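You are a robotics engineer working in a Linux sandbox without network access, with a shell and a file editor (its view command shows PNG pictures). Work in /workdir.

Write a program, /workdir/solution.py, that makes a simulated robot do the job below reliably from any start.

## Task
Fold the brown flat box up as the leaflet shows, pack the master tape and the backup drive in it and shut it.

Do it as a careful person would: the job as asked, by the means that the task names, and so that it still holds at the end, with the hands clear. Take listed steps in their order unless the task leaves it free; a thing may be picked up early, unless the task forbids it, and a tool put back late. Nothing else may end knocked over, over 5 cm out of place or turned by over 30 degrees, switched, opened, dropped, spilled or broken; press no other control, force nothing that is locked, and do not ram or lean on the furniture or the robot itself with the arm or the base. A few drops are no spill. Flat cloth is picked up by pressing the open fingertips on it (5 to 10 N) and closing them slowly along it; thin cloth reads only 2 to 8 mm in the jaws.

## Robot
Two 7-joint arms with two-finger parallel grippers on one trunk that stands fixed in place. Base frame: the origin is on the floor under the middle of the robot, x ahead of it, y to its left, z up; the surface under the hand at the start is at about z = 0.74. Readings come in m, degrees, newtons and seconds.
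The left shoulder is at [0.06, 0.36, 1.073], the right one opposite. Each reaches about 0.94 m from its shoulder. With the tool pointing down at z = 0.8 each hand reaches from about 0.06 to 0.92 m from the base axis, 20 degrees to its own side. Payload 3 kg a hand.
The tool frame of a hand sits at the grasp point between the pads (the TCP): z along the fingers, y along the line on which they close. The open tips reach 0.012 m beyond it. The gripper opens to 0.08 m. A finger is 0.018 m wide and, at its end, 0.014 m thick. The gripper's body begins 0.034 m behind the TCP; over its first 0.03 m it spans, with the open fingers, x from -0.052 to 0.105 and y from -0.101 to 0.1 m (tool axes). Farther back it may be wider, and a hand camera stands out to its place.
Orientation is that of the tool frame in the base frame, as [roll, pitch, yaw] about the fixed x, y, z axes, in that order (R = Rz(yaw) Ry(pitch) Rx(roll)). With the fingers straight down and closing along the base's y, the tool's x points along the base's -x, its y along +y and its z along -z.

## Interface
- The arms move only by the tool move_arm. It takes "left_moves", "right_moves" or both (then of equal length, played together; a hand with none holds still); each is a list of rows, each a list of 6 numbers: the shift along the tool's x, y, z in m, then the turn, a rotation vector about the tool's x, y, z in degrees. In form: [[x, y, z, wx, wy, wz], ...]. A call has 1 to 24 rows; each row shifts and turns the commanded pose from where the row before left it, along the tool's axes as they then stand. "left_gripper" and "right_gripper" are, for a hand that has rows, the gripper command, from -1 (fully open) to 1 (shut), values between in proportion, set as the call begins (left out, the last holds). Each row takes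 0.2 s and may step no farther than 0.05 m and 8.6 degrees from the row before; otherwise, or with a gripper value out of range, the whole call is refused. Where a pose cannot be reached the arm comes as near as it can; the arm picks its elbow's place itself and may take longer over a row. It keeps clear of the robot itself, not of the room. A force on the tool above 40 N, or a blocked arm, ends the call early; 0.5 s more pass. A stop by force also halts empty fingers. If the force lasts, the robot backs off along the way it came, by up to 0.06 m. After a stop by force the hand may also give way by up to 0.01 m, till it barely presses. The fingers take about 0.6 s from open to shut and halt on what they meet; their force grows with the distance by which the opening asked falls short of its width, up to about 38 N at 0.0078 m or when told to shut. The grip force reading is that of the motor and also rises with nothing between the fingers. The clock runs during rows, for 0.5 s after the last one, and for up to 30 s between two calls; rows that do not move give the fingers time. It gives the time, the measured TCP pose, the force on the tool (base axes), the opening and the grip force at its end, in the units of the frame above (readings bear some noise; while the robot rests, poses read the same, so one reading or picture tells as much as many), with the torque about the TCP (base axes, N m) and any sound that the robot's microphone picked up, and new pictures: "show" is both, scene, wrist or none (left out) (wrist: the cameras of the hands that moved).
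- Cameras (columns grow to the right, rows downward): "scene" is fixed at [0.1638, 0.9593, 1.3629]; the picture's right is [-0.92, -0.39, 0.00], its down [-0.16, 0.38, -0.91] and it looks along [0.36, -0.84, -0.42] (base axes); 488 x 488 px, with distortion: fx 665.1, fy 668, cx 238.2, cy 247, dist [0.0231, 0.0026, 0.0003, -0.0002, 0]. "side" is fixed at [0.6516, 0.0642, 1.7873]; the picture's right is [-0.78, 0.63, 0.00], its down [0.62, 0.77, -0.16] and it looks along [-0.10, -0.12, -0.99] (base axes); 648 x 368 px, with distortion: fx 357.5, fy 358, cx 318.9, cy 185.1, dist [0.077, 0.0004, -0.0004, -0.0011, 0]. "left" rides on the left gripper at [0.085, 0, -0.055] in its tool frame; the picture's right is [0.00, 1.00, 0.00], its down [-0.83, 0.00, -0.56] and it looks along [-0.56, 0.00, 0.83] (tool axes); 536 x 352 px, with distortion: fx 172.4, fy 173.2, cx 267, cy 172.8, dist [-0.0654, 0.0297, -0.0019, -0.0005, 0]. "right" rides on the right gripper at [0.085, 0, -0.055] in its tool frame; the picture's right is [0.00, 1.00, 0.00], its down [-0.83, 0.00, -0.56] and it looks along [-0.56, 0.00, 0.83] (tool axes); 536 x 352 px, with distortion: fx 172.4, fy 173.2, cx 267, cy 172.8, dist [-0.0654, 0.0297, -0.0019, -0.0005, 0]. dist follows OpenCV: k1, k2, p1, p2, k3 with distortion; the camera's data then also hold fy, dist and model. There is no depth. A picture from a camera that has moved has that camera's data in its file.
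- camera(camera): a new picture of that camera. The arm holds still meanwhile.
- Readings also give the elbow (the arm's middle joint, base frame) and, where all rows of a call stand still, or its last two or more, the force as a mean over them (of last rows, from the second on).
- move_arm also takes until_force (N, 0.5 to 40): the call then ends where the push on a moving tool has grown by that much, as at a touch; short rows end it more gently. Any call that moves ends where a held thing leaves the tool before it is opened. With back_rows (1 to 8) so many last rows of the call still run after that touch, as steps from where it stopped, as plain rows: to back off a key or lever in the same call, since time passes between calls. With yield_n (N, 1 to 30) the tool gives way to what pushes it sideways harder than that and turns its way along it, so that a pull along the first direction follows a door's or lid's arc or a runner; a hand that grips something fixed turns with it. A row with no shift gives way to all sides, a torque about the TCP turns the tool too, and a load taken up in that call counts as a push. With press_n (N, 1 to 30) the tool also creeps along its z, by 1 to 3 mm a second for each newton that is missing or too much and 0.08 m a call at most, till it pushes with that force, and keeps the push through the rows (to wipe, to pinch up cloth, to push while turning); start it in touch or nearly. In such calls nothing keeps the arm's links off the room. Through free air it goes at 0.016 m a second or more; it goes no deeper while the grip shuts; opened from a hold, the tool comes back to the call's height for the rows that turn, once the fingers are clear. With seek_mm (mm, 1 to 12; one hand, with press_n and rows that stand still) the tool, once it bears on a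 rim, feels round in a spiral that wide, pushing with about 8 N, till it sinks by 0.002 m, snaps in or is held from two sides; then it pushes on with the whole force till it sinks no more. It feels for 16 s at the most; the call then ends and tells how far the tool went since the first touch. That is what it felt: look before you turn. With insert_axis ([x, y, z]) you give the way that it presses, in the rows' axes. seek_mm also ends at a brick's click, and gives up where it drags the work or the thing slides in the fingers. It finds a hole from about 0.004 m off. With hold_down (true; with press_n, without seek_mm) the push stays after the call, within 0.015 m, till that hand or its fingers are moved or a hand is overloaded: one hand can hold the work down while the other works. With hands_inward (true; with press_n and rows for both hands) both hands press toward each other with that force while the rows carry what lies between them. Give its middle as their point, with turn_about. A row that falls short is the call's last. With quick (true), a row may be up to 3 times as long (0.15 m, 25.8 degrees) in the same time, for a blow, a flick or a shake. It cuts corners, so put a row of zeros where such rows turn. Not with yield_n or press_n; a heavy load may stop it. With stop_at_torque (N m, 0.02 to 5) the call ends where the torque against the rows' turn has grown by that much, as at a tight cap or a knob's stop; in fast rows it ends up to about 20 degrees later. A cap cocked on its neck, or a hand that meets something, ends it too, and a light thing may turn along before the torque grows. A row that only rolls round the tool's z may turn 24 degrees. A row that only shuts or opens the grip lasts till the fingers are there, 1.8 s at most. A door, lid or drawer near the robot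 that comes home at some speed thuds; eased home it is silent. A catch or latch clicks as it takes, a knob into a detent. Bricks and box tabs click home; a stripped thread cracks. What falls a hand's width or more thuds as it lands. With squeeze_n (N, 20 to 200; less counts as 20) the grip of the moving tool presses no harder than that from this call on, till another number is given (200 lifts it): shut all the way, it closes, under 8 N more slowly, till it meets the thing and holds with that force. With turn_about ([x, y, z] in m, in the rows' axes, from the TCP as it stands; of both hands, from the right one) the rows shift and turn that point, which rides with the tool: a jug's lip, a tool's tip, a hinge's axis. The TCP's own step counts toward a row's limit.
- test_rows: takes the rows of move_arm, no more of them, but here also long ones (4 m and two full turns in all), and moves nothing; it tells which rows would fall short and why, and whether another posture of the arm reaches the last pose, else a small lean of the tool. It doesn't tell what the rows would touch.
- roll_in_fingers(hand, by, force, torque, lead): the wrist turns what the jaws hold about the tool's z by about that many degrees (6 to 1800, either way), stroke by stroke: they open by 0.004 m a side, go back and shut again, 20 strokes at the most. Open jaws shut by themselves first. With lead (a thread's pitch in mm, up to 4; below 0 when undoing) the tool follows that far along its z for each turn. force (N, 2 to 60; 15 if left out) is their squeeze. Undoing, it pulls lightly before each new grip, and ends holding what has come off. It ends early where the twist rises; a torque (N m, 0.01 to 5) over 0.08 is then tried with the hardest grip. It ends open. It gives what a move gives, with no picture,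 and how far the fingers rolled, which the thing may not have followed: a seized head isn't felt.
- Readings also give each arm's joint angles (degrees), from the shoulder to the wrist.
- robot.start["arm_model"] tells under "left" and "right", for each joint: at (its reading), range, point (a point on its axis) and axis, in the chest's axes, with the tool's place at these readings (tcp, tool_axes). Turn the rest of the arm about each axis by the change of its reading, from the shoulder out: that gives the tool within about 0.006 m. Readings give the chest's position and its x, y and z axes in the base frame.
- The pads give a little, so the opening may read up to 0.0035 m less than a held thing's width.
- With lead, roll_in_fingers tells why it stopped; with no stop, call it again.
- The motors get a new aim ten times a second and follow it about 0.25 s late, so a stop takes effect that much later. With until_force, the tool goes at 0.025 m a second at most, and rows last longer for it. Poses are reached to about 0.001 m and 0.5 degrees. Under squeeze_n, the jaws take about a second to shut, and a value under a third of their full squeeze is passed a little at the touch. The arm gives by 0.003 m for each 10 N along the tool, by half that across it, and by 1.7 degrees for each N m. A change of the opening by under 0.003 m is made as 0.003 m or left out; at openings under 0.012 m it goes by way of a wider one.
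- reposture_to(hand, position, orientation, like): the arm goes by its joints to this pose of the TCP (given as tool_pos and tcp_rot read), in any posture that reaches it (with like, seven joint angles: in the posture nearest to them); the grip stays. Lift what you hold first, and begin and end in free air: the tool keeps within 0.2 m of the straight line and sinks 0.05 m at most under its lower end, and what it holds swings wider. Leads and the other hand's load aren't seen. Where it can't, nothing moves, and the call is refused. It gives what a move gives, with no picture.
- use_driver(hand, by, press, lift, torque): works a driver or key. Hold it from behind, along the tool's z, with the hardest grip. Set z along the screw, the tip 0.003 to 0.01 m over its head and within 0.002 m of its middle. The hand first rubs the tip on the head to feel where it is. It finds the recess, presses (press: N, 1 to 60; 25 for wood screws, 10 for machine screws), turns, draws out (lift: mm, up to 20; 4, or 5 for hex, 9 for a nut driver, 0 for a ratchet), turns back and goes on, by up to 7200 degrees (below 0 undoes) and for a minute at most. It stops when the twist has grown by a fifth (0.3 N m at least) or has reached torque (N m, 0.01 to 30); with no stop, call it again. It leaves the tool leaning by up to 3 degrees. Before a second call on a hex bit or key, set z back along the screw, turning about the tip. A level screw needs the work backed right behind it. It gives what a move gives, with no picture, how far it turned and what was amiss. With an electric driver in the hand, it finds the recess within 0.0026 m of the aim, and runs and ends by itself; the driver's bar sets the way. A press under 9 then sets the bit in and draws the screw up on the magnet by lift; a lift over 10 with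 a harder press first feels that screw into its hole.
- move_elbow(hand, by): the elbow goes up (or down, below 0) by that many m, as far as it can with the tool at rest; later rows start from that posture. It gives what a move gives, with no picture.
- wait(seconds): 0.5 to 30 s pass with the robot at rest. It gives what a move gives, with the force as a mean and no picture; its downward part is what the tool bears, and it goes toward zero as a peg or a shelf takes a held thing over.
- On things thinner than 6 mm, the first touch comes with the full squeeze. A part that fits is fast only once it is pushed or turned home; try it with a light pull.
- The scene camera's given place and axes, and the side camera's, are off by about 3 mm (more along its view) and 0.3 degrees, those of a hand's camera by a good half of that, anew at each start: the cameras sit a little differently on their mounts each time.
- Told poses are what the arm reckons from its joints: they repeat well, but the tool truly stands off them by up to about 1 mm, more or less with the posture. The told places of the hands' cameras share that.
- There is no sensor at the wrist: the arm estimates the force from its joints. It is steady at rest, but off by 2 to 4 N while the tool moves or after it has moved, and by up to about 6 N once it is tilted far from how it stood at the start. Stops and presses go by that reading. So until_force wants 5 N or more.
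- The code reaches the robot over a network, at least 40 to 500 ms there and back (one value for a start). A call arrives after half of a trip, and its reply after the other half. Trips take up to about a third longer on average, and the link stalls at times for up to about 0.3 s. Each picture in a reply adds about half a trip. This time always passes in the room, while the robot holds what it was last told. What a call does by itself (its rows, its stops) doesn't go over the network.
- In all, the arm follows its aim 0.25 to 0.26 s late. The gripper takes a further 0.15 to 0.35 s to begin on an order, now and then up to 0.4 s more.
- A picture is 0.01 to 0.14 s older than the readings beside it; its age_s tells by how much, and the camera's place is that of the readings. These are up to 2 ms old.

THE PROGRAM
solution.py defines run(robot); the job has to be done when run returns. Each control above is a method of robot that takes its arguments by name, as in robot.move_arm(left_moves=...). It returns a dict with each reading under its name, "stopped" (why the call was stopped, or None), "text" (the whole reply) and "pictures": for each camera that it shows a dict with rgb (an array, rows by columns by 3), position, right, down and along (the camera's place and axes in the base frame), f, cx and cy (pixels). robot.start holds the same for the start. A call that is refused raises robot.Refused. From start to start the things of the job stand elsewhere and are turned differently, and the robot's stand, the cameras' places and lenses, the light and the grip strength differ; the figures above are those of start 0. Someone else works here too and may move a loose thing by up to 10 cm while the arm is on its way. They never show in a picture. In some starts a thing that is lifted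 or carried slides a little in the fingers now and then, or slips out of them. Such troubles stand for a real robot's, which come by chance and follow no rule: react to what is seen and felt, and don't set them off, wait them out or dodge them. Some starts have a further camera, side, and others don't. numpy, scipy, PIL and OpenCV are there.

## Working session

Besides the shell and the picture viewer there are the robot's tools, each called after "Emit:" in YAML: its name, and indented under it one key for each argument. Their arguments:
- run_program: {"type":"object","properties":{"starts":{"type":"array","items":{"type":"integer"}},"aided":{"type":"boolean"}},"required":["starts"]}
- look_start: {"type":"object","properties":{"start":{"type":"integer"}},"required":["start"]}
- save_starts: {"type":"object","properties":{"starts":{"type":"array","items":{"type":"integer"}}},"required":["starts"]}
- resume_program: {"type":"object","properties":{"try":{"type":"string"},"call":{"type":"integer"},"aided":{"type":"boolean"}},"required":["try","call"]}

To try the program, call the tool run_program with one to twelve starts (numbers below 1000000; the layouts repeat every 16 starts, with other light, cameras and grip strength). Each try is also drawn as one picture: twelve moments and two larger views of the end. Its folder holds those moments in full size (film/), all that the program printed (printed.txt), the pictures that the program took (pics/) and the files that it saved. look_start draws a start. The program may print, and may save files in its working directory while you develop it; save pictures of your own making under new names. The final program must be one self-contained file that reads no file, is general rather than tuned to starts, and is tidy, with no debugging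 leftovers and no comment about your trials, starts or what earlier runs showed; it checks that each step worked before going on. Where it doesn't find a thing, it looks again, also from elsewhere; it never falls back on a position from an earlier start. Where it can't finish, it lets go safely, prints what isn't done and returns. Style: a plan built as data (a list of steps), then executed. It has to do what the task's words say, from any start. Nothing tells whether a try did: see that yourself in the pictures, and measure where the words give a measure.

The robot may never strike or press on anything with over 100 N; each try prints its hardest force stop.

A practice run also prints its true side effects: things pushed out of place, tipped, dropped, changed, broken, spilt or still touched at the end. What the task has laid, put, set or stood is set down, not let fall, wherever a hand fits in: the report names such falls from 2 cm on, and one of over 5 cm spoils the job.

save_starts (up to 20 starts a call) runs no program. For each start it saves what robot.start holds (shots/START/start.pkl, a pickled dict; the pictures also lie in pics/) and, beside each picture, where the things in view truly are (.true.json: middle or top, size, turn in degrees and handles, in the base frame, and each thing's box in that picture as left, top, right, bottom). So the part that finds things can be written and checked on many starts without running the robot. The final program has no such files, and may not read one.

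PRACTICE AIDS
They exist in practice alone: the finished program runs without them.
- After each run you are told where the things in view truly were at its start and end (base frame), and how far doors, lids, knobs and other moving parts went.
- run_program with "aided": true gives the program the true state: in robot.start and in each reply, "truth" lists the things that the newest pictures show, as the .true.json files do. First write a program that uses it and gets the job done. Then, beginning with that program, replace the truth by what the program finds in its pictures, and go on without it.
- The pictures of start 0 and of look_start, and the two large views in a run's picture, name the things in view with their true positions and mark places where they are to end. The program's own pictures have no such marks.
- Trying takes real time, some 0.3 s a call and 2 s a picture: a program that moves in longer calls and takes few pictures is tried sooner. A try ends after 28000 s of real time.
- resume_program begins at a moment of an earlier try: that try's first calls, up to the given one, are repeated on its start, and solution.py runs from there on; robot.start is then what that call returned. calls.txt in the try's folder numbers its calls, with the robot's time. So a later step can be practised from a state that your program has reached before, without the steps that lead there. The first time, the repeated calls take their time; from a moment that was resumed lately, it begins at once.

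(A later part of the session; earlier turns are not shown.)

```bash
cd /workdir; cat src/5_job.py
```

```text
# ----------------------------------------------------------------------------------- the workplace

SURE = 0.5  # the share of its edges that a view has to bear out for a thing to count as found
SURVEY = [{LEFT: stance((350, 230, 370), 180), RIGHT: stance((350, -230, 370), 180)},
          {LEFT: stance((620, 240, 340), 90), RIGHT: stance((620, -200, 340), 270)},
          {LEFT: stance((520, 330, 340), 140), RIGHT: stance((450, -380, 340), 230)},
          {LEFT: stance((700, 150, 340), 30), RIGHT: stance((700, -150, 340), 330)}]
HOME = {LEFT: stance((380, 420, ALOFT), 90), RIGHT: stance((380, -420, ALOFT), 270)}
OVERVIEW = {LEFT: stance((-10, 35, 170), 180), RIGHT: stance((10, 35, 170), 0)}  # in the box's frame
PIVOT = (0, 57, 0)  # the middle of the blank
WORK_PLACES = np.array(list(itertools.product(range(340, 701, 12), range(-200, 161, 12), range(-125, -54, 5))))


class Job:
    """The two hands, the things and what is known of them."""

    def __init__(self, robot):
        self.link = Link(robot)
        self.hands = {name: Hand(self.link, name) for name in (LEFT, RIGHT)}
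        self.box, self.goods = new_box(), {name: new_goods(name) for name in GOODS}
        self.room, self.lane, self.carrier = None, False, None

    def lid_hulls(self):
        """The back wall and the lid, if they stand high."""
        hulls = list(itertools.compress(self.box.hulls(self.box.state), self.box.hanging_on(['back wall'])))
        return hulls if max(hull[:, 2].max() for hull in hulls) > 70 else []

    def in_box(self, thing):
        x, y, _ = self.box.frame.local(Pose(thing.frame.origin, np.eye(3))).p
        return self.box.state['left side'] > 45 and abs(x) < 80 and abs(y) < 70

    # Getting about

    def rise(self, hand, height=HOVER):
        if hand.aim.p[2] < height - 2:
            hand.move(raised(hand.aim, height))

    def travel(self, hand, pose):
        """Take the hand to a pose in free air, high enough to clear what lies on the way."""
        if np.linalg.norm(hand.aim.p - pose.p) < 25 and np.trace(hand.aim.axes.T @ pose.axes) > 2.98:
            return hand.move(pose) if np.linalg.norm(hand.aim.p - pose.p) > 3 else None
        tight = not self.room or self.lid_hulls()
        tight = tight or self.room.read(self.room.tall, np.linspace(hand.aim.p, pose.p, 12)).min() < 170
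        height = ALOFT if tight else HOVER
        self.rise(hand, height)
        hand.fly(raised(pose, max(pose.p[2], height)))
        if hand.aim.p[2] > pose.p[2] + 1:
            hand.move(pose)

    def go_home(self, name):
        self.travel(self.hands[name], HOME[name])

    def stage(self, poses):
        """Bring these hands to these poses in the box's frame, and a hand that has none out of the way."""
        poses = {name: self.box.frame(pose) for name, pose in poses.items()}
        for name in self.hands:
            rival = OTHER[name]
            way = np.linspace(self.hands[rival].aim.p, poses[rival].p, 12) if rival in poses else np.inf
            if name not in poses or np.linalg.norm(np.atleast_2d(way - self.hands[name].aim.p)[:, :2], axis=1).min() < 185:
                self.go_home(name)
        for name, pose in poses.items():
            self.travel(self.hands[name], pose)
        return [self.hands[name] for name in poses]

    def let_go(self):
        """Put down what is carried, open the jaws and draw both hands back."""
        for hand in self.hands.values():
            hand.aim = hand.pose
            with suppress(Trouble):
                if self.carrier is hand:
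                    hand.touch(hand.aim.p[2])
            with suppress(Trouble):
                if hand.aim.p[2] < HOVER - 10:
                    hand.shift(UP * 4, step=2, jaws=hand.opening + 12, squeeze_n=200)
                    hand.shift(-hand.aim.axes[:, 2] * 50, step=10)
        self.carrier = None
        for name, hand in self.hands.items():
            try:
                self.go_home(name)
            except Trouble:
                with suppress(Trouble):
                    hand.shift(vec(0, -120 * SIDE[name], 0), step=20)
                    self.go_home(name)

    # Looking

    def believe(self, thing, views, creases=None, radius=120, turn=24):
        """Take over what the views show of a thing, if they show it well."""
        inside = thing is not self.box and self.in_box(thing)
        thing.state['z'] = 3 * inside
        state, share = recognise(thing, views, creases, radius, turn, CARD if inside else TABLE)
        if share > SURE:
            thing.state = state
        return share > SURE

    def survey(self, things, creases=None, rounds=1):
        """Look at the table from high up, from more and more places, until these things are found."""
        views = []
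        for count, poses in enumerate(SURVEY, 1):
            for name, pose in poses.items():
                self.travel(self.hands[name], pose)
            views += [hand.view() for hand in self.hands.values()]
            if count >= rounds and all(self.believe(t, views, creases, 900, 180) for t in things):
                return views
            if count > rounds:
                views = views[2:]
        raise Trouble('not found: ' + ', '.join(thing.name for thing in things))

    def look(self, *hands, creases=None):
        """Find the box, and the angles of these creases, from where the hands are, or else from high up."""
        if not self.believe(self.box, [hand.view() for hand in hands], creases):
            self.survey([self.box], creases)
            return False
        return True

    def inspect(self, hand, creases=None):
        """Look down on the whole box, to see how these creases have come out."""
        hand.open(0)
        self.look(*self.stage({hand.name: OVERVIEW[hand.name]}), creases=creases)

    def approach(self, poses):
        """Stage the hands, and look until the box is seen to be where they expect it."""
        for _ in range(4):
            before, hands = self.box.place, self.stage(poses)
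            if self.look(hands[0]) and np.linalg.norm((self.box.place - before) * (1, 1, 3)) < 25:
                return (self.box.frame, *hands)
        raise Trouble('the box does not stay where it is')

    # Finding room

    def itinerary(self, needs):
        """A place for the box at each of the coming steps: room to work, near the middle, and few moves."""
        places, move = np.r_[[self.box.place], WORK_PLACES], 25
        awkward = ((places[:, 1] + 20) / 80) ** 2 + (wrap(places[:, 2] + 90) / 28) ** 2
        ahead = [np.zeros(len(places))]
        for need in needs[::-1]:
            risk = (np.maximum(10 - self.room.margins(need, places), 0) ** 2).sum(1) / 10
            ahead.insert(0, risk + awkward + np.minimum(ahead[0], ahead[0].min() + move))
        here, stops, flat = 0, [], not self.walls()
        for cost in ahead[:-1]:
            turn = abs(wrap(places[:, 2] - places[here, 2]))
            cost = cost + np.linalg.norm(places[:, :2] - places[here, :2], axis=1) / 30 + move * (flat & (turn > 4))
            here, flat = (cost + move * (np.arange(len(places)) != here)).argmin(), False
            stops.append(places[here])
        return stops

    def make_room(self, needs):
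        """Slide the box to where there is room for the work ahead."""
        loose = [thing for thing in self.goods.values() if not self.in_box(thing)]
        self.room.mind(low=footprint([thing.hulls(thing.state)[0] for thing in loose], 15))
        for _ in range(8):
            goal = self.itinerary(needs)[0]
            if np.array_equal(goal, self.box.place):
                return
            self.slide(goal)
        raise Trouble('the box does not get to a place with room')

    def route(self, goal):
        """The box's way to the goal. To turn the flat blank takes room for two hands beside it."""
        turn, shape = wrap(goal[2] - self.box.place[2]), outline(self.box, self.box.state)
        goal, sense = vec(*goal[:2], self.box.place[2] + turn), np.sign(turn)
        needs = Needs([(name, wall_grip(self.box, name)) for name in self.walls()[:1]], shape, [(0, 10), (0, 90)])
        if self.walls():
            return self.room.route(needs, self.box.place, goal, PIVOT)
        return self.room.route(needs, self.box.place, goal, PIVOT,
                               turnable=lambda places: np.max([spare for spare, _ in self.couples(places, sense)], 0))

    def couples(self, places, sense):
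        """Both ways for the hands to turn the blank at these places: the room to spare, and where they push."""
        points = [places * (1, 1, 0) + rotation(np.outer(places[:, 2], UP)) @ post for _, post in couple(sense)]
        for names in ((LEFT, RIGHT), (RIGHT, LEFT)):
            paths = dict(zip(names, points))
            spare = [self.room.margins(Needs([(name, Pose(UP * 13, HOME[name].axes))], shut=True), path * (1, 1, 0))
                     for name, path in paths.items()]
            yield np.c_[(*spare, paths[LEFT][:, 1] - paths[RIGHT][:, 1] + 60)].min(1), paths

    def walls(self):
        return [name for name in self.hands if self.box.state[f'{name} side'] > 45]

    def slide(self, goal):
        """Take the box to the goal by a side wall. The flat blank is taken over one leg of its way."""
        there, turning, onward = legs = self.route(goal)
        if self.walls():
            hand = self.drag(without_halts(legs), [(name, wall_grip(self.box, name)) for name in self.walls()])
        elif np.linalg.norm(there[-1] - there[0]) < 10 and abs(turning[-1, 2] - turning[0, 2]) > 4:
            hand = self.turn_blank(turning)
        else:
            way = there if np.linalg.norm(there[-1] - there[0]) >= 10 else onward * (1, 1, 0) + UP * there[0, 2]
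            grips = [(name, stance((0, 40, 3), facing)) for facing in (-90, 90) for name in self.hands]
            hand = self.drag(way, grips)
        self.rise(hand)
        self.inspect(hand)

    def drag(self, way, grips):
        """Move the box with a wall in the jaws, or with the fingertips pressed on its base."""
        name, grip = max(grips, key=lambda g: min(self.room.margins(Needs([g]), way).min(), 30) - g[1].axes[1, 0])
        frame, hand = self.approach({name: raised(grip, HOVER)})
        if np.linalg.norm(self.box.place[:2] - way[0, :2]) > 20:
            return hand
        if self.walls():
            clamp(hand, frame(grip))
            hand.go(*[Frame(*place)(grip) for place in way], step=15, turn=4)
            hand.open(44)
        else:
            land(hand, frame(grip), 80, 10)
            hand.go(raised(Frame(*way[-1])(grip), hand.aim.p[2]), step=8, press_n=10)
        self.box.state.update(zip(('x', 'y', 'yaw'), way[-1]))
        return hand

    def turn_blank(self, turning):
        """Two fingers push on opposite edges of the flat blank, as far round as the arms can follow."""
        before, start, turn = self.box.place, self.box.frame, turning[-1, 2] - turning[0, 2]
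        sense = np.sign(turn)
        places = turned(before, PIVOT, sense * np.arange(0, abs(turn) + 8, 6)[:24])
        options = [(np.append(spare > -8, False).argmin(), paths) for spare, paths in self.couples(places, sense)]
        count, paths = max(options, key=lambda option: option[0])
        if count < 3:
            raise Trouble('the blank cannot be reached from two sides')
        poses = {name: [stance(point, 180 + 90 * SIDE[name]) for point in path[:count]] for name, path in paths.items()}
        hands = self.approach({name: start.local(raised(way[0], HOVER)) for name, way in poses.items()})[1:]
        if np.linalg.norm(self.box.place - before) > 8:
            return hands[0]
        for hand, (spot, _) in zip(hands, couple(sense)):
            feel(hand, stance(start.origin + start.axes @ spot, 180 + 90 * SIDE[hand.name]), 0)
            hand.move(raised(hand.aim, 25), raised(poses[hand.name][0], 25), poses[hand.name][0])
        try:
            rows = {hand.name: hand.rows(poses[hand.name][1:]) for hand in hands}
            self.hands[LEFT].send(rows[LEFT], right_moves=rows[RIGHT])
        finally:
            for hand in hands:
                hand.aim = hand.pose
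        self.box.state.update(zip(('x', 'y', 'yaw'), places[count - 1] - UP * 4 * sense))
        self.rise(hands[1])
        return hands[0]


def couple(sense):
    """For each of two fingers that turn the blank this way: a spot on the card and its place beside it."""
    return [((-108 * sense, -60, 3), (-152 * sense, -75, 0.8)), ((95 * sense, 190, 3), (139 * sense, 190, 0.8))]


def wall_grip(box, name):
    """A grip on a side wall that keeps the hand clear of the front wall or else of the lid."""
    return side_grip(SIDE[name], -38, 30, 25) if box.state['front wall'] > 80 else side_grip(SIDE[name], 42)


def side_grip(side, y, lean=22, height=17):
    """The jaws astride a side wall, the wrist leaning towards the nearer end of the box."""
    return stance((86.5 * side, y, height), 90 * np.sign(y), (0, lean * np.sign(y)))


def clamp(hand, pose):
    hand.open(44)
    hand.move(raised(pose, max(hand.aim.p[2], pose.p[2])), pose)
    if not 0.8 < hand.grasp(200) < 7:
        raise Trouble(f'the {hand.name} hand has no wall in its jaws')


def land(hand, pose, opening, force):
    """Put the fingertips down at a pose and lean on them."""
    hand.open(opening)
    hand.move(raised(pose, hand.aim.p[2]), raised(pose, pose.p[2] + 8))
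    hand.touch()
    hand.bear(force)


def feel(hand, pose, opening):
    """Touch the blank, to learn at what height the hand's arm reckons the table to be."""
    land(hand, pose, opening, 12)
    hand.correct(UP * (hand.pose.p[2] - pose.p[2] + 0.3))
```

```bash
cd /workdir; cat src/6_act.py
```

```text
# ----------------------------------------------------------------------------------------- actions

class Action:
    """Something to do. It names the poses that take the most room and the angles that it is to leave."""
    stances = ()    # pairs of a hand and a pose in the box's frame
    feet = ()       # points of the box's frame that need the table under them
    skew = 360      # how far the box may be turned from facing the robot
    goal = {}       # crease: (least, most)
    finished = False

    def done(self, job):
        if self.goal:
            return all(least <= job.box.state[name] <= most for name, (least, most) in self.goal.items())
        return self.finished


class Survey(Action):
    """Find the blank, the goods, the table's edge and everything that has to be kept clear of."""

    def run(self, job):
        things = [job.box, *job.goods.values()]
        for hand in job.hands.values():
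            hand.open(80)
            job.rise(hand, ALOFT + 40)
        for thing in things:
            thing.state.update(x=550, y=0)
        views = job.survey(things, rounds=2)
        shoulders = {name: hand.arm.points[0] for name, hand in job.hands.items()}
        job.room = Room(views, job.box, job.goods.values(), shoulders)
        self.finished = True


class FeelTable(Action):
    """Let a hand learn the table's height where the box is going to be folded."""

    def __init__(self, hand):
        self.hand, self.grip = hand, stance((0, 0, 3), -90)
        self.stances, self.feet = [(hand, self.grip)], [(0, 0)]

    def run(self, job):
        frame, hand = job.approach({self.hand: raised(self.grip, HOVER)})
        feel(hand, frame(self.grip), 80)
        job.rise(hand)
        self.finished = True


class Calibrate(Action):
    """Each hand sees the flat blank from two opposite sides.

    That tells how its camera sits on its mount, and how far the two arms' reckonings are apart.
    """
    poses = [stance((0, -20, 150), -90), stance((0, 110, 150), 90)]
    stances = list(itertools.product((LEFT, RIGHT), poses))

    def run(self, job):
        box, everything, places = job.box, job.box.hanging_on(['base']), []
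        for name, hand in job.hands.items():
            views = [job.approach({name: pose})[1].view() for pose in self.poses]
            hand.lens.mount = np.zeros(6)
            state = fit(box, box.state, views, {'x': 10, 'y': 10, 'yaw': 5}, everything, (8, 5, 3, 2), lens=hand.lens)
            if any(support(box, state, [view], everything) @ (1, -SURE) < 0 for view in views):
                hand.lens.mount = np.zeros(6)
                raise Trouble('the views of the blank do not agree')
            box.state = state
            places.append(box.frame.origin)
        self.finished = np.linalg.norm(places[0] - places[1]) < 8
        if self.finished:
            job.hands[LEFT].correct(places[0] - places[1])


class Crease(Action):
    """Fold a panel far beyond its angle with the shut fingers, so that it springs back to about that.

    The fingers work at `along` on the crease and go round to the angle `peak`, where they press with
    `press`. The other hand holds the blank at `hold`.
    """
    leaves = {}     # the angles at which other creases end up
    firmness = 11   # the least push on the edge of a panel that is to be lifted
    rising = ((18, 0), (36, 0), (54, 0))    # the panel's angle and the hand's lean while it is lifted

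    def __init__(self, hand, name, along, goal, hold, peak, press=0, depth=None):
        self.hand, self.name, self.along, self.goal = hand, name, along, {name: goal}
        self.hold, self.peak, self.press, panel = hold, peak, press, PANELS[name]
        self.facing, self.out, self.hinge = panel.out, heading(panel.out), panel.hinge
        self.depth = depth or (np.array(panel.outline) @ self.out[:2]).max() - self.hinge
        self.view = self.toe(self.depth + 6, HOVER - 12)
        self.stances = [(hand, self.view), (hand, self.toe(self.depth + 6, 7)), (hand, self.arc(peak)), (OTHER[hand], hold)]
        self.feet = [self.toe(self.depth - 25, 0).p[:2], hold.p[:2]]

    def toe(self, beyond, z, lean=15):
        point = self.out * (self.hinge + beyond) + abs(heading(self.facing + 90)) * self.along + UP * z
        return stance(point, self.facing, self.out * lean, TOE)

    def arc(self, angle):
        """The fingers behind the panel, and from 140 degrees on on top of its edge."""
        radius = self.depth - np.interp(angle, (100, 125, 140), (9, 6, 0))
        return self.toe(radius * cos(angle) + 1.5 * sin(angle) - np.interp(angle, (125, 140), (0, 6)),
                        1.5 + radius * sin(angle) - 1.5 * cos(angle), np.interp(angle, (100, 150), (15, 0)))

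    def lift(self, frame, hand):
        """Nothing gets under a flat panel: push on its edge and take it up by friction, before it creeps off."""
        radius, further = self.depth - 6, 0
        for _ in range(4):
            hand.move(frame(self.toe(self.depth + 7, 30, 0)), frame(self.toe(self.depth + 7, 0.5, 0)))
            for _ in range(2):
                hand.go(*[frame(self.toe(radius - further, z, 0)) for z in (0.5, 0.5, 0.5, -4)], step=6)
                push = hand.reading('force') @ frame.axes @ self.out
                if push > self.firmness:
                    break
                further += min((self.firmness + 3 - push) / 2, 4) * (further < 8)
            hand.go(*[frame(self.toe(radius * cos(a) + 1.5 * sin(a) - further, radius * sin(a), lean))
                      for a, lean in self.rising])
            push = hand.reading('force') @ frame.axes @ self.out
            hand.go(frame(self.toe(self.depth + 8, 44, 0)), step=15)
            if push > 5:
                return

    def fold(self, frame, hand):
        depth, clear = self.depth, min(75, 0.56 * self.peak - 18)
        hand.move(frame(self.toe(depth + 7, 30, 8)), frame(self.toe(depth + 7, 4, 8)))
        path = [self.toe(depth - 4, 4, 8), self.toe(0.73 * depth, 0.68 * depth - 8)]
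        path += [self.arc(angle) for angle in [*np.arange(50, self.peak - 5, 15), self.peak]]
        hand.go(*map(frame, path), step=7)
        if self.press:
            hand.stay(10, press_n=self.press)
        path = [self.arc(angle) for angle in [*np.arange(self.peak - 15, clear, -15), clear]]
        hand.go(*map(frame, path + [self.toe(depth * cos(clear) + 8, depth + 14)]), step=8)

    def run(self, job):
        frame, hand, holder = job.approach({self.hand: self.view, OTHER[self.hand]: raised(self.hold, HOVER)})
        hand.open(0)
        land(holder, frame(self.hold), 80, 27)
        if job.box.state[self.name] < 14:
            self.lift(frame, hand)
        self.fold(frame, hand)
        hand.move(frame(self.view))
        job.rise(holder)
        job.box.state.update(self.leaves)
        job.inspect(hand, {self.name: (0, 125)})


def holding(x, y, facing, lean=12):
    """The open fingertips on the flat blank, the wrist leaning towards `facing`."""
    return stance((x, y, 3), facing, heading(facing) * lean, HEEL)


class FoldSide(Crease):
    """Fold up a side wall. On the way down its ears meet the blank, and stay bent back."""

    def __init__(self, hand):
        hold = holding(-58 * SIDE[hand], 22, 90 + 90 * SIDE[hand])
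        super().__init__(hand, f'{hand} side', -25, (76, 106), hold, 158, 26)
        self.leaves = {f'{hand} {end} ear': -39 for end in ('front', 'back')}


class TurnEar(Action):
    """Swing an ear into the box, beyond square, while the other hand holds the opposite wall."""

    def __init__(self, hand, end):
        self.name, self.hand, self.side, self.end = f'{hand} {end} ear', hand, SIDE[hand], -1 if end == 'front' else 1
        self.goal = {self.name: (72, 110)}
        self.grip = side_grip(-self.side, -42 * self.end)
        self.view = stance((60 * self.side, 135 * self.end, HOVER), 90 * self.end)
        self.stances = [(hand, self.push(-50, 10)), (hand, self.push(168)), (hand, self.view), (OTHER[hand], self.grip)]
        self.feet = [(0, 10)]

    def push(self, angle, gap=0, z=24):
        radius, back = 34 - 2 * self.end, 1.5 + 14.5 * abs(cos(angle)) + 9 * abs(sin(angle)) + gap
        x, y = 86.5 - radius * sin(angle) + back * cos(angle), 73 + radius * cos(angle) + back * sin(angle)
        return stance((x * self.side, y * self.end, z), 90 * self.end, (0, 10 * self.end))

    def run(self, job):
        frame, hand, holder = job.approach({self.hand: self.view, OTHER[self.hand]: raised(self.grip, HOVER)})
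        hand.open(0)
        clamp(holder, frame(self.grip))
        hand.move(frame(self.push(-50, 10, 80)), frame(self.push(-50, 10)))
        hand.go(*[frame(self.push(angle)) for angle in (-50, -25, 0, 22, 45, 68, 90, 112, 135, 168)], step=8)
        hand.go(*[frame(self.push(angle)) for angle in (135, 112, 90, 75)], frame(self.push(75, z=75)), step=12)
        hand.move(frame(self.view))
        holder.open(44)
        job.rise(holder)
        job.inspect(hand, {self.name: (0, 130)})


FRONT_VIEW = stance((45, -125, HOVER), 0)


class BendInnerWall(Crease):
    """Crease the inner wall. Bearing on its edge for longer keeps the wall's narrow top on the table."""
    rising = ((18, 0), (36, 0), (54, -7), (68, -14), (80, -20))
    firmness, leaves, skew = 14, {'wall top': 9}, 20

    def __init__(self):
        super().__init__(RIGHT, 'inner wall', 0, (66, 110), holding(-9, 115, 180), 170)


class RaiseFront(Crease):
    """Raise the front wall half way, with the inner wall on it, so that the jaws can straddle the two."""
    skew = 20

    def __init__(self):
        super().__init__(RIGHT, 'front wall', 0, (28, 70), holding(-9, 115, 180), 88, depth=51)


class LockFront(Action):
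    """Pinch the inner wall down over the ears and press the wall's top until the tabs click home."""
    goal = {'front wall': (84, 95), 'wall top': (75, 100)}
    feet, skew = [(-50, -80), (45, -73)], 15
    hold, thumb = stance((-40, 97, 3), 180), stance((-50, -73, 52), 180, (-15, 0))

    def __init__(self):
        self.stances = [(RIGHT, self.finger(-130, z, 36)) for z in (15, HOVER - 30)]
        self.stances += [(RIGHT, self.wall(87, 45)), (LEFT, self.hold), (LEFT, self.thumb)]

    @staticmethod
    def finger(y, z, lean, opening=62):
        """The right hand with the tip of its outer finger at this place."""
        return stance((45, y, z), 0, (0, -lean), (0, opening / 2, 12))

    def wall(self, angle, lean, opening=62, radius=33):
        return self.finger(-76.5 - radius * cos(angle) - 1.5 * sin(angle),
                           1.5 + radius * sin(angle) - 1.5 * cos(angle), lean, opening)

    def pinch(self, frame, hand):
        """The outer finger raises the front wall; the inner one sweeps the inner wall down towards it."""
        hand.move(frame(self.finger(-130, HOVER - 30, 36)), frame(self.finger(-130, 15, 36)))
        path = [self.finger(-103, 16, 36)] + [self.wall(*a) for a in ((55, 38), (70, 41), (87, 45))]
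        hand.go(*map(frame, path), step=7)
        for lean, opening, radius in ((45, 54, 34), (43, 47, 35), (38, 40, 35), (20, 34, 32), (6, 27, 27),
                                      (0, 20, 22), (0, 13, 17)):
            with suppress(Slipped):
                hand.go(frame(self.wall(87, lean, opening, radius)), step=2.5, turn=4, jaws=opening)
        with suppress(Slipped):
            hand.go(frame(stance((45, -73, 19), 0)), step=3, jaws=0, squeeze_n=20)
        hand.stay(4)

    def run(self, job):
        frame, hand, holder = job.approach({RIGHT: FRONT_VIEW, LEFT: raised(self.hold, HOVER)})
        hand.open(62)
        land(holder, frame(self.hold), 80, 27)
        self.pinch(frame, hand)
        job.rise(holder, 110)
        holder.move(frame(raised(self.thumb, 110)), jaws=0)
        land(holder, frame(self.thumb), 0, 30)
        clicks = job.link.clicks
        hand.stay(4, 14)
        hand.go(frame(stance((45, -73, 12), 0)), step=3)
        for force in (32, 34, 35, 35, 35):  # the squeeze brings the tabs over their slots; they sink as it eases
            holder.bear(force)
            hand.stay(5, 0, squeeze_n=200)
            hand.stay(4, 14)
            if job.link.clicks >= clicks + 2:
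                break
        holder.move(frame(raised(self.thumb, 90)), frame(stance((-150, 0, HOVER), 180)))
        hand.stay(4, 30)
        hand.move(raised(hand.aim, 90), frame(FRONT_VIEW))
        job.box.state.update({'front wall': 89, 'wall top': 88, 'inner wall': 92})
        job.inspect(hand, {'front wall': (45, 90)})
        if job.box.state['front wall'] < 84:
            job.box.state['wall top'] = 35


def on_lid(wall, lid, along, off):
    """The y and z of a point that lies `along` the lid and `off` its inner face, at these two angles."""
    slope = wall + lid
    return (76.5 + 43 * cos(wall) + along * cos(slope) - off * sin(slope),
            1.5 + 43 * sin(wall) + along * sin(slope) + off * cos(slope))


LID_VIEW = stance((-150, 60, 260), 180)


class RaiseLid(Action):
    """Take the lid by its left wing and swing the back wall upright. Both spring back half way."""
    goal = {'back wall': (30, 65), 'lid': (10, 50)}
    feet, skew = [(0, 10), (0, 190)], 24
    grip = side_grip(1, -38, 30, 25)

    def __init__(self):
        self.stances = [(LEFT, self.wing(0, 0)), (LEFT, self.wing(88, 17)), (RIGHT, self.grip),
                        (RIGHT, raised(self.grip, HOVER))]

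    @staticmethod
    def wing(wall, lid):
        return stance((-80.5, *on_lid(wall, lid, 70, 20)), 90, (0, -0.48 * (wall + lid)), (0, 0, 0))

    def run(self, job):
        now = job.box.state['back wall'], job.box.state['lid']
        waiting = Pose(self.wing(*now).p - self.wing(*now).axes[:, 2] * 110, self.wing(*now).axes)
        frame, hand, holder = job.approach({LEFT: waiting, RIGHT: raised(self.grip, HOVER)})
        hand.open(36)
        clamp(holder, frame(self.grip))
        hand.move(frame(waiting), frame(self.wing(*now)))
        if not 0.8 < hand.grasp(20) < 7:
            raise Trouble('the wing is not in the jaws')
        path = [a for a in ((2, 10), (5, 22), (10, 35), (18, 45), (30, 47)) if sum(a) > sum(now)]
        path += [(45, 45), (58, 38), (70, 30), (80, 23), (88, 17), (75, 29), (60, 44), (45, 60), (46, 48), (47, 38)]
        hand.go(*[frame(self.wing(*a)) for a in path], step=12)
        job.box.state.update({'back wall': 42, 'lid': 26})
        hand.open(36)
        hand.shift(-hand.aim.axes[:, 2] * 60 - frame.axes[:, 0] * 8, step=15)
        hand.shift(-frame.axes[:, 0] * 60)
        holder.open(44)
        job.rise(holder)
        job.stage({LEFT: LID_VIEW})
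        job.look(hand, creases={'back wall': (25, 55), 'lid': (10, 45)})


class Carry(Action):
    """Take one of the goods somewhere, with the hand on whose side it lies."""
    hand = LEFT

    def __init__(self, name):
        self.name, self.size = name, GOODS[name]

    def take(self, job):
        """Grasp the thing across its width, where the fingers have most room; gives the grip."""
        thing, width = job.goods[self.name], self.size.width
        if not job.in_box(thing):
            self.hand = LEFT if thing.place[1] > min(job.box.place[1], 0) - 60 else RIGHT
        hand = job.hands[self.hand]
        others = [other.hulls(other.state)[0] for other in job.goods.values() if other is not thing]
        job.room.mind(low=footprint(others), tall=footprint(job.lid_hulls()))
        job.go_home(OTHER[self.hand])
        for _ in range(4):
            before = thing.place
            grips = [stance((x, 0, 4), facing) for facing in (0, 180) for x in (0, -10, 10, -18, 18)]
            grip = max(grips, key=lambda g: np.minimum(job.room.margins(Needs([(self.hand, g)]), thing.place[None]),
                                                       (0, 20, 0, 60)).sum() - abs(g.p[0]) / 3)
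            job.travel(hand, thing.frame(raised(grip, HOVER)))
            hand.open(80)
            if not job.believe(thing, [hand.view()], turn=30):
                job.survey([thing])
            elif np.linalg.norm((thing.place - before) * (1, 1, 1)) < 12:
                break
        else:
            raise Trouble(f'the {self.name} does not stay where it is')
        hand.open(width + (7 if job.in_box(thing) else 14))
        hand.move(thing.frame(raised(grip, HOVER)), thing.frame(raised(grip, grip.p[2] + 24)))
        if hand.go(thing.frame(grip), step=4, until_force=7) and hand.pose.p[2] > grip.p[2] + 7:
            raise Trouble(f'a finger came down on something beside the {self.name}')
        if abs(hand.grasp(30) - width) > 4:
            raise Trouble(f'the {self.name} is not in the jaws')
        job.carrier = hand
        return grip

    def bring(self, job, grip, goal, floor):
        """Carry the thing no higher than the way demands, and set it down on `floor`."""
        thing, hand = job.goods[self.name], job.hands[self.hand]
        needs = Needs([(self.hand, grip)], outline(thing, {}))
        before, after = (tool_angles(Frame(*place)(grip).axes, FACING[self.hand])[0] for place in (thing.place, goal))
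        goal = vec(*goal[:2], thing.place[2] + after - before)
        way = without_halts(job.room.route(needs, thing.place, goal, care=(0.3, 1, 1, 1)))
        low = LOW if job.room.margins(needs, way)[:, 0].min() < 0 else 14
        heights = np.interp(np.linalg.norm(way[:, :2] - job.box.place[:2], axis=1), (180, 220), (52 if job.walls() else low, low))
        poses = [Frame(*place, height)(grip) for place, height in zip(way, heights)]
        with suppress(Slipped):
            hand.move(*poses, raised(poses[-1], floor + grip.p[2] + 8), step=25, turn=6)
            hand.shift(-UP * 11, step=3, until_force=6)
        nearest = np.argmin([np.linalg.norm((pose.p - hand.pose.p)[:2]) for pose in poses])
        thing.state.update(zip(('x', 'y', 'yaw'), way[nearest]))
        held, job.carrier = hand.opening > self.size.width - 6, None
        hand.stay(4, self.size.width + 7, squeeze_n=200)
        if not held:
            print(f'  the {self.name} slipped out')
        return held

    def check(self, job):
        thing, hand = job.goods[self.name], job.hands[self.hand]
        job.rise(hand)
        hand.open(80)
        if not job.believe(thing, [hand.view()], radius=40):
            job.survey([thing])


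class Clear(Carry):
    """Move one of the goods out of the lane in which the box is going to be folded."""

    def done(self, job):
        thing = job.goods[self.name]
        return self.finished or not (job.lane & footprint(thing.hulls(thing.state))).any()

    def run(self, job):
        thing, grip = job.goods[self.name], self.take(job)
        others = [other.hulls(other.state)[0] for other in job.goods.values() if other is not thing]
        job.room.mind(low=footprint(others, 10) | job.lane)
        facings = np.arange(0, 181, 30) * -SIDE[self.hand]
        places = job.room.places(facings - tool_angles(grip.axes, 90)[0])
        places = places[(places[:, 1] - job.box.place[1]) * SIDE[self.hand] < 0]
        ring = outline(thing, {})
        margins = job.room.margins(Needs([(self.hand, grip)], ring, ring), places).min(1)
        way = np.linalg.norm(places[:, :2] - thing.place[:2], axis=1)
        goal = places[(np.minimum(margins, 20) - way / 50 - 4 * abs(cos(places[:, 2]))).argmax()]
        job.room.mind(low=footprint(others))
        self.bring(job, grip, goal, 0)
        self.check(job)
        self.finished = np.linalg.norm(thing.place[:2] - goal[:2]) < 15


class Pack(Carry):
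    """Lay one of the goods on the base at `x`; then push it on to `rest` to make room for the other."""
    feet = [(-75, -60), (75, -60), (0, 60)]

    def __init__(self, name, x, rest):
        super().__init__(name)
        self.x, self.rest = x, rest
        self.stances = [(LEFT, stance((x, 0, 7), -90))]

    def done(self, job):
        thing = job.goods[self.name]
        corners = (thing.hulls(thing.state)[0] - job.box.frame.origin) @ job.box.frame.axes
        return (abs(corners[:, :2] - (0, 2)) < (77, 63)).all() and abs(corners[:, 0].mean() - self.rest) < 7

    def run(self, job):
        job.approach({LEFT: LID_VIEW})
        grip = self.take(job)
        thing, hand, frame = job.goods[self.name], job.hands[self.hand], job.box.frame
        facing = tool_angles(grip.axes, 90)[0]
        goal = vec(*frame(stance((self.x, 0, 0), 0)).p[:2], job.box.state['yaw'] - 90 - facing)
        if self.bring(job, grip, goal, 3) and self.rest != self.x:
            start, end = (x + self.size.width / 2 + 14.5 for x in (self.x + 6, self.rest))
            job.rise(hand, 75)
            hand.open(0)
            hand.move(frame(stance((start, 0, 63), -90)), frame(stance((start, 0, 8), -90)))
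            hand.go(*[frame(stance((x, 0, 8), -90)) for x in (end, end + 6)], step=5)
            thing.state.update(zip('xy', frame(stance((self.rest, 0, 0), 0)).p))
        self.check(job)


class Shut(Action):
    """Push the back wall up and the lid over, tuck the flap in behind the front wall and press the lid home.

    The left fingers stand behind the back wall and the hand's body bows over onto the lid. The right
    fingers stop the box from sliding, and then tuck the flap.
    """
    goal = {'back wall': (85, 95), 'lid': (86, 96)}
    feet, skew = [(-75, -50), (75, -50), (0, 60)], 20

    def __init__(self):
        self.stances = [(LEFT, self.behind(42, 10, 28, 85)), (LEFT, self.behind(90, 41, -27)),
                        (RIGHT, raised(self.before(-110, 80), HOVER)), (RIGHT, self.before(-90, 30))]

    @staticmethod
    def behind(wall, reach, lean, gap=0):
        y, z = on_lid(wall, 0, 0, 0)
        return stance((0, y + 2 + gap, z), 90, (0, lean), (-9, 0, 12 - reach))

    @staticmethod
    def before(y, z):
        return stance((0, y, z), -90, (0, -38), TOE)

    def run(self, job):
        job.approach({LEFT: LID_VIEW})
        wall, lid = job.box.state['back wall'], job.box.state['lid']
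        gap = max(25, on_lid(wall, lid, 143, 0)[0] - on_lid(wall, 0, 0, 0)[0] + 35)
        start = self.behind(wall, 10, 28, gap)
        frame, stop, hand = job.approach({RIGHT: raised(self.before(-110, 80), HOVER), LEFT: raised(start, 240)})
        stop.open(60)
        hand.open(0)
        stop.move(frame(self.before(-90, 80)), frame(self.before(-90, 30)))
        stop.go(frame(self.before(-78.5, 30)), step=4)
        hand.move(frame(raised(start, 240)), frame(start), step=25)
        hand.go(frame(self.behind(wall, 10, 28, 10)), step=15)
        path = ((wall + 5, 10, 28), (58, 10, 26), (70, 12, 20), (85, 15, 5, -1), (90, 20, 0, -2), (90, 32, -15, -3))
        hand.go(*[frame(self.behind(*a)) for a in path if a[0] > wall], step=5, turn=3)
        stop.go(frame(self.before(-96, 30)), frame(self.before(-96, 72)), step=10)
        stop.go(*[frame(self.before(*a)) for a in ((-82, 72), (-76, 67.5), (-69, 63.5), (-62.5, 62.5))], step=3)
        hand.go(frame(self.behind(90, 35.5, -19.5, -3)), step=2, turn=1)
        stop.go(frame(self.before(-85, 66)), frame(self.before(-110, 80)), step=6)
        hand.go(frame(self.behind(90, 40.5, -26.3, -3)), step=2, turn=1.5)
        hand.go(*[frame(self.behind(*a)) for a in ((90, 35, -19, -3), (90, 30, -12, 6), (90, 20, 0, 30))], step=4)
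        job.box.state.update({'back wall': 90, 'lid': 90, 'flap': 88})
        job.stage({LEFT: LID_VIEW})
        job.look(hand, creases={'back wall': (45, 90), 'lid': (30, 90)})
```

```bash
cd /workdir; cat src/7_plan.py src/dev.py src/tr.py src/x.py; cat L src/mk.py
```

```text
# ---------------------------------------------------------------------------------------- the plan

# A step is tried up to `tries` times. If it `follows` on the step before, that one is done again
# whenever its result has been lost.
Step = namedtuple('Step', 'title action follows tries', defaults=(False, 4))


class MarkLane(Action):
    """Mark the part of the table that the folding will take, and the blank's way there."""

    def __init__(self, plan):
        self.plan = plan

    def run(self, job):
        job.room.mind()
        stops = job.itinerary(needs_of(self.plan, job.box))
        blanks = [np.concatenate(job.box.hulls({**job.box.state, 'x': x, 'y': y, 'yaw': yaw}))
                  for x, y, yaw in without_halts(job.route(stops[0]))]
        corners = np.c_[both_sides((195, -230), (195, 350)), np.zeros(4)]
        areas = [corners @ frame.axes.T + frame.origin for frame in itertools.starmap(Frame, stops)]
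        job.lane = footprint(blanks, 50) | footprint(map(np.concatenate, zip(areas, areas[1:])))
        self.finished = True


def make_plan():
    plan = [Step('look over the table', Survey())]
    plan += [Step('choose where to fold', MarkLane(plan))]
    plan += [Step(f'move the {name} out of the way', Clear(name), tries=5) for name in GOODS]
    plan += [Step(f'feel the table with the {hand} hand', FeelTable(hand)) for hand in (RIGHT, LEFT)]
    plan += [Step('calibrate the cameras', Calibrate())]
    plan += [Step(f'fold up the {hand} side', FoldSide(hand)) for hand in SIDE]
    plan += [Step(f'turn in the {hand} {end} ear', TurnEar(hand, end)) for hand in (RIGHT, LEFT) for end in ('front', 'back')]
    plan += [Step('crease the inner wall', BendInnerWall()),
             Step('raise the front wall', RaiseFront()),
             Step('lock the inner wall in its slots', LockFront()),
             Step('fold up the flap', Crease(LEFT, 'flap', -30, (48, 72), holding(0, 165, -90, 18), 118))]
    plan += [Step(f'fold up the {hand} wing',
                  Crease(hand, f'{hand} wing', 195, (85, 106), holding(-55 * side, 195, 90 + 90 * side), 165, 14))
             for hand, side in SIDE.items()]
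    plan += [Step('raise the back wall', RaiseLid()),
             Step('pack the master tape', Pack('master tape', -26, -44), tries=5),
             Step('pack the backup drive', Pack('backup drive', 31, 31), tries=5),
             Step('shut the lid', Shut())]
    return plan


def needs_of(steps, box):
    """The room that each of these steps takes, with the box as the steps before it leave it."""
    angles, needs = dict(box.state), []
    for step in (step for step in steps if step.action.stances):
        needs.append(Needs(step.action.stances, outline(box, angles), step.action.feet, step.action.skew))
        angles.update({name: min(least + 8, most) for name, (least, most) in step.action.goal.items()})
    return needs


def execute(job, plan):
    """Do the steps in their order, each until it is seen to have worked; gives those that are left."""
    tries, index = Counter(), 0
    while index < len(plan):
        step = plan[index]
        if step.action.done(job):
            index += 1
            continue
        if step.follows and not plan[index - 1].action.done(job):
            index -= 1
            continue
        if tries[index] == step.tries:
            break
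        tries[index] += 1
        print(step.title)
        try:
            if step.action.stances:
                job.make_room(needs_of(plan[index:], job.box))
            step.action.run(job)
        except Trouble as trouble:
            print(f'  {trouble}')
            job.let_go()
            with suppress(Trouble):
                if job.room:
                    job.survey([job.box], {name: (0, 110) for name in step.action.goal})
    return plan[index:]


def run(robot):
    job, left = Job(robot), make_plan()
    try:
        left = execute(job, left)
    finally:
        job.let_go()
        print('not done: ' + '; '.join(step.title for step in left) if left else 'the box is packed and shut')

# ======================================================================== practice hooks
import pickle, time, traceback
np.set_printoptions(precision=1, suppress=True, linewidth=220)
LOG = open('log.txt', 'w'); JOINTS = open('joints.pkl', 'wb'); D = type('D', (), dict(n=0, truth={}, job=None, looks=[], t0=time.time()))
def log(*a): print(D.n, *a, file=LOG, flush=True)
_print = print
def print(*a, **k):
    if 'file' in k: return _print(*a, **k)
    log('##', *[str(x)[:90] for x in a], '[%.0fs]' % D.job.link.last['time_s'] if D.job else ''); _print(str(a[0])[:80]) if str(a[0]).startswith(('not done', 'the box is', '  ')) else None
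ABBR = {'right side':'RS','left side':'LS','right back ear':'RBE','left back ear':'LBE','right front ear':'RFE','left front ear':'LFE','back wall':'BW','lid':'LID','flap':'LF','right wing':'RW','left wing':'LW','front wall':'FW','wall top':'WT','inner wall':'IW'}
def truth_of(ts):
    o = {}
    for t in ts:
        n = t['name']
        if n == 'brown flat box' or n in GOODS:
            o.setdefault('box' if n[1] == 'r' else n, {}).update(x=t['centre'][0]*1000, y=t['centre'][1]*1000, yaw=t['yaw'], tilt=t['tilt'], cz=t['centre'][2]*1000)
        elif 'now' in t:
            k = n[15:].replace('lid wing', 'wing').replace('lid flap', 'flap')
            if k in ABBR: o.setdefault('box', {})[k] = t['now']
    return o
_call = Link.call
def call(self, control, **kw):
    D.n += 1
    try: r = _call(self, control, **kw)
    except Trouble as e: log('  REFUSED', str(e)[:200]); raise
    if control == 'camera':
        for k, v in truth_of(r.get('truth', [])).items(): D.truth.setdefault(k, {}).update(v)
    if r.get('stopped') and 'until_force' not in kw: log('  STOP', r['stopped'][8:150])
    for l in r['text'].split('\n'):
        if 'heard' in l: log('  SND', l[:80])
    if control == 'move_arm' and ('short' in r['text'] or 'reach' in r['text']): log('  TXT', [l for l in r['text'].split('\n') if 'short' in l or 'reach' in l][0][:200])
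    if control != 'camera':
        for n in SIDE:
            if n+'_moves' in kw or kw.get('hand') == n: pickle.dump((D.n, n, control, kw.get(n+'_moves', kw.get('like')), r[n+'_joint angles'], r[n+'_tool_pos'], r[n+'_tcp_rot'], r[n+'_force']), JOINTS); JOINTS.flush()
    if control == 'reposture_to' and VERBOSE: log('  fly', kw['hand'], vec(*kw['position'])*1000, vec(*r[kw['hand']+'_joint angles']).round(), vec(*r[kw['hand']+'_elbow'])*1000)
    if control == 'move_arm':
        y = r['right_elbow'][1]*1000
        if D.job and D.job.room and y < D.job.room.wall+95: log('  ELBOW', y)
    return r
Link.call = call
_init = Job.__init__
def init(self, robot):
    if 'arm_model' not in robot.start: robot.start['arm_model'] = AM['arm_model']
    _init(self, robot); D.job = self
Job.__init__ = init
_rec = recognise
def recognise(thing, views, creases=None, radius=120, turn=24, ground=TABLE):
    t0 = time.time(); s, q = _rec(thing, views, creases, radius, turn, ground); T = dict(D.truth.get(thing.name, {})); o = []
    if 'x' in T:
        dy = wrap(s['yaw']-T['yaw']) if thing.name == 'box' else wrap(2*(s['yaw']-T['yaw']))/2
        o += ['err', vec(s['x']-T['x'], s['y']-T['y'], dy), 't%g' % T['tilt'] if T['tilt'] else '']
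    o += ['%s %.0f/%.0f' % (ABBR[k], s[k], T.get(k, -99)) for k in ABBR if k in s and (k in (creases or {}) or abs(s[k]-T.get(k, s[k])) > 7)]
    log('  see', thing.name[:6], len(views), vec(s['x'], s['y'], wrap(s['yaw'])).round(), 'q%.2f' % q, *o, '%.1fs' % (time.time()-t0) if time.time()-t0 > 4 else '')
    if SAVE:
        pickle.dump(dict(n=D.n, name=thing.name, state=dict(thing.state), creases=creases, radius=radius, turn=turn, ground=ground, truth=T, got=s, q=q,
                         views=[(v.raw, v.lens.mount.copy(), v.lens.table_colour) for v in views]), open('look_%04d_%s.pkl' % (D.n, thing.name[:3]), 'wb'))
    if CHEAT and 'x' in T and len(views) == 1:
        s = {**s, **{k: v for k, v in T.items() if k in s and k != 'yaw'}, 'yaw': s['yaw']-dy}; q = 1
    return s, q
_vinit = View.__init__
def vinit(self, picture, lens, tool, opening):
    _vinit(self, picture, lens, tool, opening)
    self.raw = ({**picture, 'rgb': cv2.imencode('.png', np.asarray(picture['rgb']))[1]}, tuple(tool), opening)
View.__init__ = vinit
_itin = Job.itinerary
def itinerary(self, needs):
    s = _itin(self, needs); near = self.box.place
    if not np.array_equal(s[0], near): log('  place', near, self.room.margins(needs[0], near[None])[0].round(), '->', *['%d:%d,%d,%d' % (i, *p) for i, p in enumerate(s) if i == 0 or (p != s[i-1]).any()], 'min', min(self.room.margins(n, p[None]).min() for n, p in zip(needs, s)).round())
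    return s
Job.itinerary = itinerary
def st(h, tag='', at=TIP):
    p = D.job.box.frame.local(h.pose); log('  ', tag, h.name[0], p.p+p.axes@at, 'F', D.job.box.frame.axes.T@h.reading('force'), 'w%.1f' % h.opening)
def peek(h, tag='', keys=None):
    h.link.call('camera', camera=h.name); T = D.truth['box']
    log('  peek', tag, '%d %d %g' % (T['x'], T['y'], T['yaw']), *['%s=%.0f' % (ABBR[k], T[k]) for k in ABBR if k in T and (ABBR[k] in keys if keys else abs(T[k]) > .5)])
def snapshot(job, index):
    pickle.dump(dict(n=D.n, index=index, box=job.box.state, goods={k: t.state for k, t in job.goods.items()}, offset={k: h.offset for k, h in job.hands.items()}, lane=np.packbits(job.lane) if job.lane is not False else None,
                     room=job.room and dict(edge=job.room.edge, wall=job.room.wall, shoulders=job.room.shoulders, fixed_low=np.packbits(job.room.fixed_low), fixed_tall=np.packbits(job.room.fixed_tall)),
                     lens={k: (h.lens.mount, h.lens.table_colour) for k, h in job.hands.items()}, aim={k: tuple(h.aim) for k, h in job.hands.items()}, AM=job.link.robot.start.get('arm_model')), open('snap_%04d.pkl' % D.n, 'wb'))
def restore(job, S):
    un = lambda b: np.unpackbits(b)[:GRID[..., 0].size].reshape(GRID.shape[:2]) > 0
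    job.box.state = S['box']; D.n = S['n']
    for k, s in S['goods'].items(): job.goods[k].state = s
    if S['lane'] is not None: job.lane = un(S['lane'])
    job.room = Room.__new__(Room); job.room.__dict__.update(S['room']); job.room.fixed_low = un(S['room']['fixed_low']); job.room.fixed_tall = un(S['room']['fixed_tall']); job.room.mind()
    for k, h in job.hands.items(): h.lens.mount, h.lens.table_colour = S['lens'][k]; h.aim = Pose(*S['aim'][k]); h.offset = S['offset'][k]
class Halt(BaseException): pass
def run(robot):
    global AM
    S = pickle.loads(RESUME) if RESUME else None
    if S: AM = {'arm_model': S['AM']}
    job, plan = Job(robot), make_plan(); first = 0
    if S: restore(job, S); first = S['index']
    for i, s in enumerate(plan):
        def wrapd(s=s, i=i, f=s.action.run):
            def g(job):
                if i > LAST: raise Halt
                snapshot(job, i); f(job); log('  ->', s.title, 'OK' if s.action.done(job) else 'NOT OK')
                if i == 0: log('  room edge %.0f wall %.0f' % (job.room.edge, job.room.wall))
                if isinstance(s.action, Calibrate): log('  mount', *[np.r_[h.lens.mount*(1, 1, 1, 10, 10, 10), h.offset] for h in job.hands.values()])
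            return g
        s.action.run = wrapd()
        if i < first: s.action.done = lambda job: True
    if NOFIX:
        def lg(self): raise Halt
        Job.let_go = lg
    try:
        left = execute(job, plan[:LAST+1]); snapshot(job, LAST+1-len(left))
        if LAST >= len(plan)-1 or left: job.let_go()
        print('not done: '+left[0].title if left else 'the box is done')
    except Halt: log('halt')
    except Exception: log(traceback.format_exc()[-700:]); _print('crash')
    log('real %.0fs' % (time.time()-D.t0))
_send=Hand.send
def send(self,rows,jaws=None,**o):
    try: return _send(self,rows,jaws,**o)
    finally:
        if getattr(D,'tr',0) and self.pose.p[2]<40:
            p=D.job.box.frame.local(self.pose); log('   ',self.name[0],p.p+p.axes@TIP,tool_angles(p.axes,0)[1:],'F',D.job.box.frame.axes.T@self.reading('force'),'w%.1f g%.0f'%(self.opening,self.reading('grip_force')), 'P' if 'press_n' in o else '')
Hand.send=send
def traced(cls):
    f=cls.run
    def g(self,job):
        D.tr=1
        try: f(self,job)
        finally: D.tr=0
    cls.run=g

_send2=Hand.send
def send2(self,rows,jaws=None,**o):
    try: return _send2(self,rows,jaws,**o)
    finally: log('   ',self.name[0],self.pose.p,tool_angles(self.pose.axes,180),'F',vec(*self.reading('force')),vec(*self.reading('joint angles')).round(),vec(*self.reading('elbow'))*1000)
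Hand.send=send2
#!/bin/bash
# L [from-call] : newest log(s)
r=$(ls runs | tail -1 | cut -c1-3); for d in runs/${R:-$r}_start${S:-*}; do echo "== $d"; awk -v a=${1:-0} '$1+0>=a || $1 !~ /^[0-9]+$/' $d/log.txt | sed 's/  */ /g; s/\[ /[/g; s/\. / /g; s/\.\]/]/g' | cut -c1-${W:-170} | grep -E "${G:-.}"; done
#!/usr/bin/env python3
# mk.py [final] [KEY=VALUE ...]
import sys,glob,py_compile,os
os.chdir('/workdir/src'); open('../solution.py','w').write('raise SystemError("build failed")'); src=''.join(open(f).read() for f in sorted(glob.glob('[1-9]_*.py')))
if 'final' not in sys.argv:
    o=dict(CHEAT='0',SAVE='1',VERBOSE='0',LAST='99',NOFIX='0',RESUME='None',EXTRA=None); o.update(a.split('=',1) for a in sys.argv[1:])
    if o['RESUME']!='None': o['RESUME']=repr(open(glob.glob('/workdir/runs/%s*/snap_%04d.pkl'%(o['RESUME'].split(':')[0],int(o['RESUME'].split(':')[1])))[0],'rb').read())
    ex=o.pop('EXTRA'); src+='\n'+''.join(f'{k} = {v}\n' for k,v in o.items())+open('dev.py').read()+(open(ex).read() if ex else '')
open('../solution.py','w').write(src); py_compile.compile('../solution.py',doraise=True); print(len(src.split('\n')),'lines')
```

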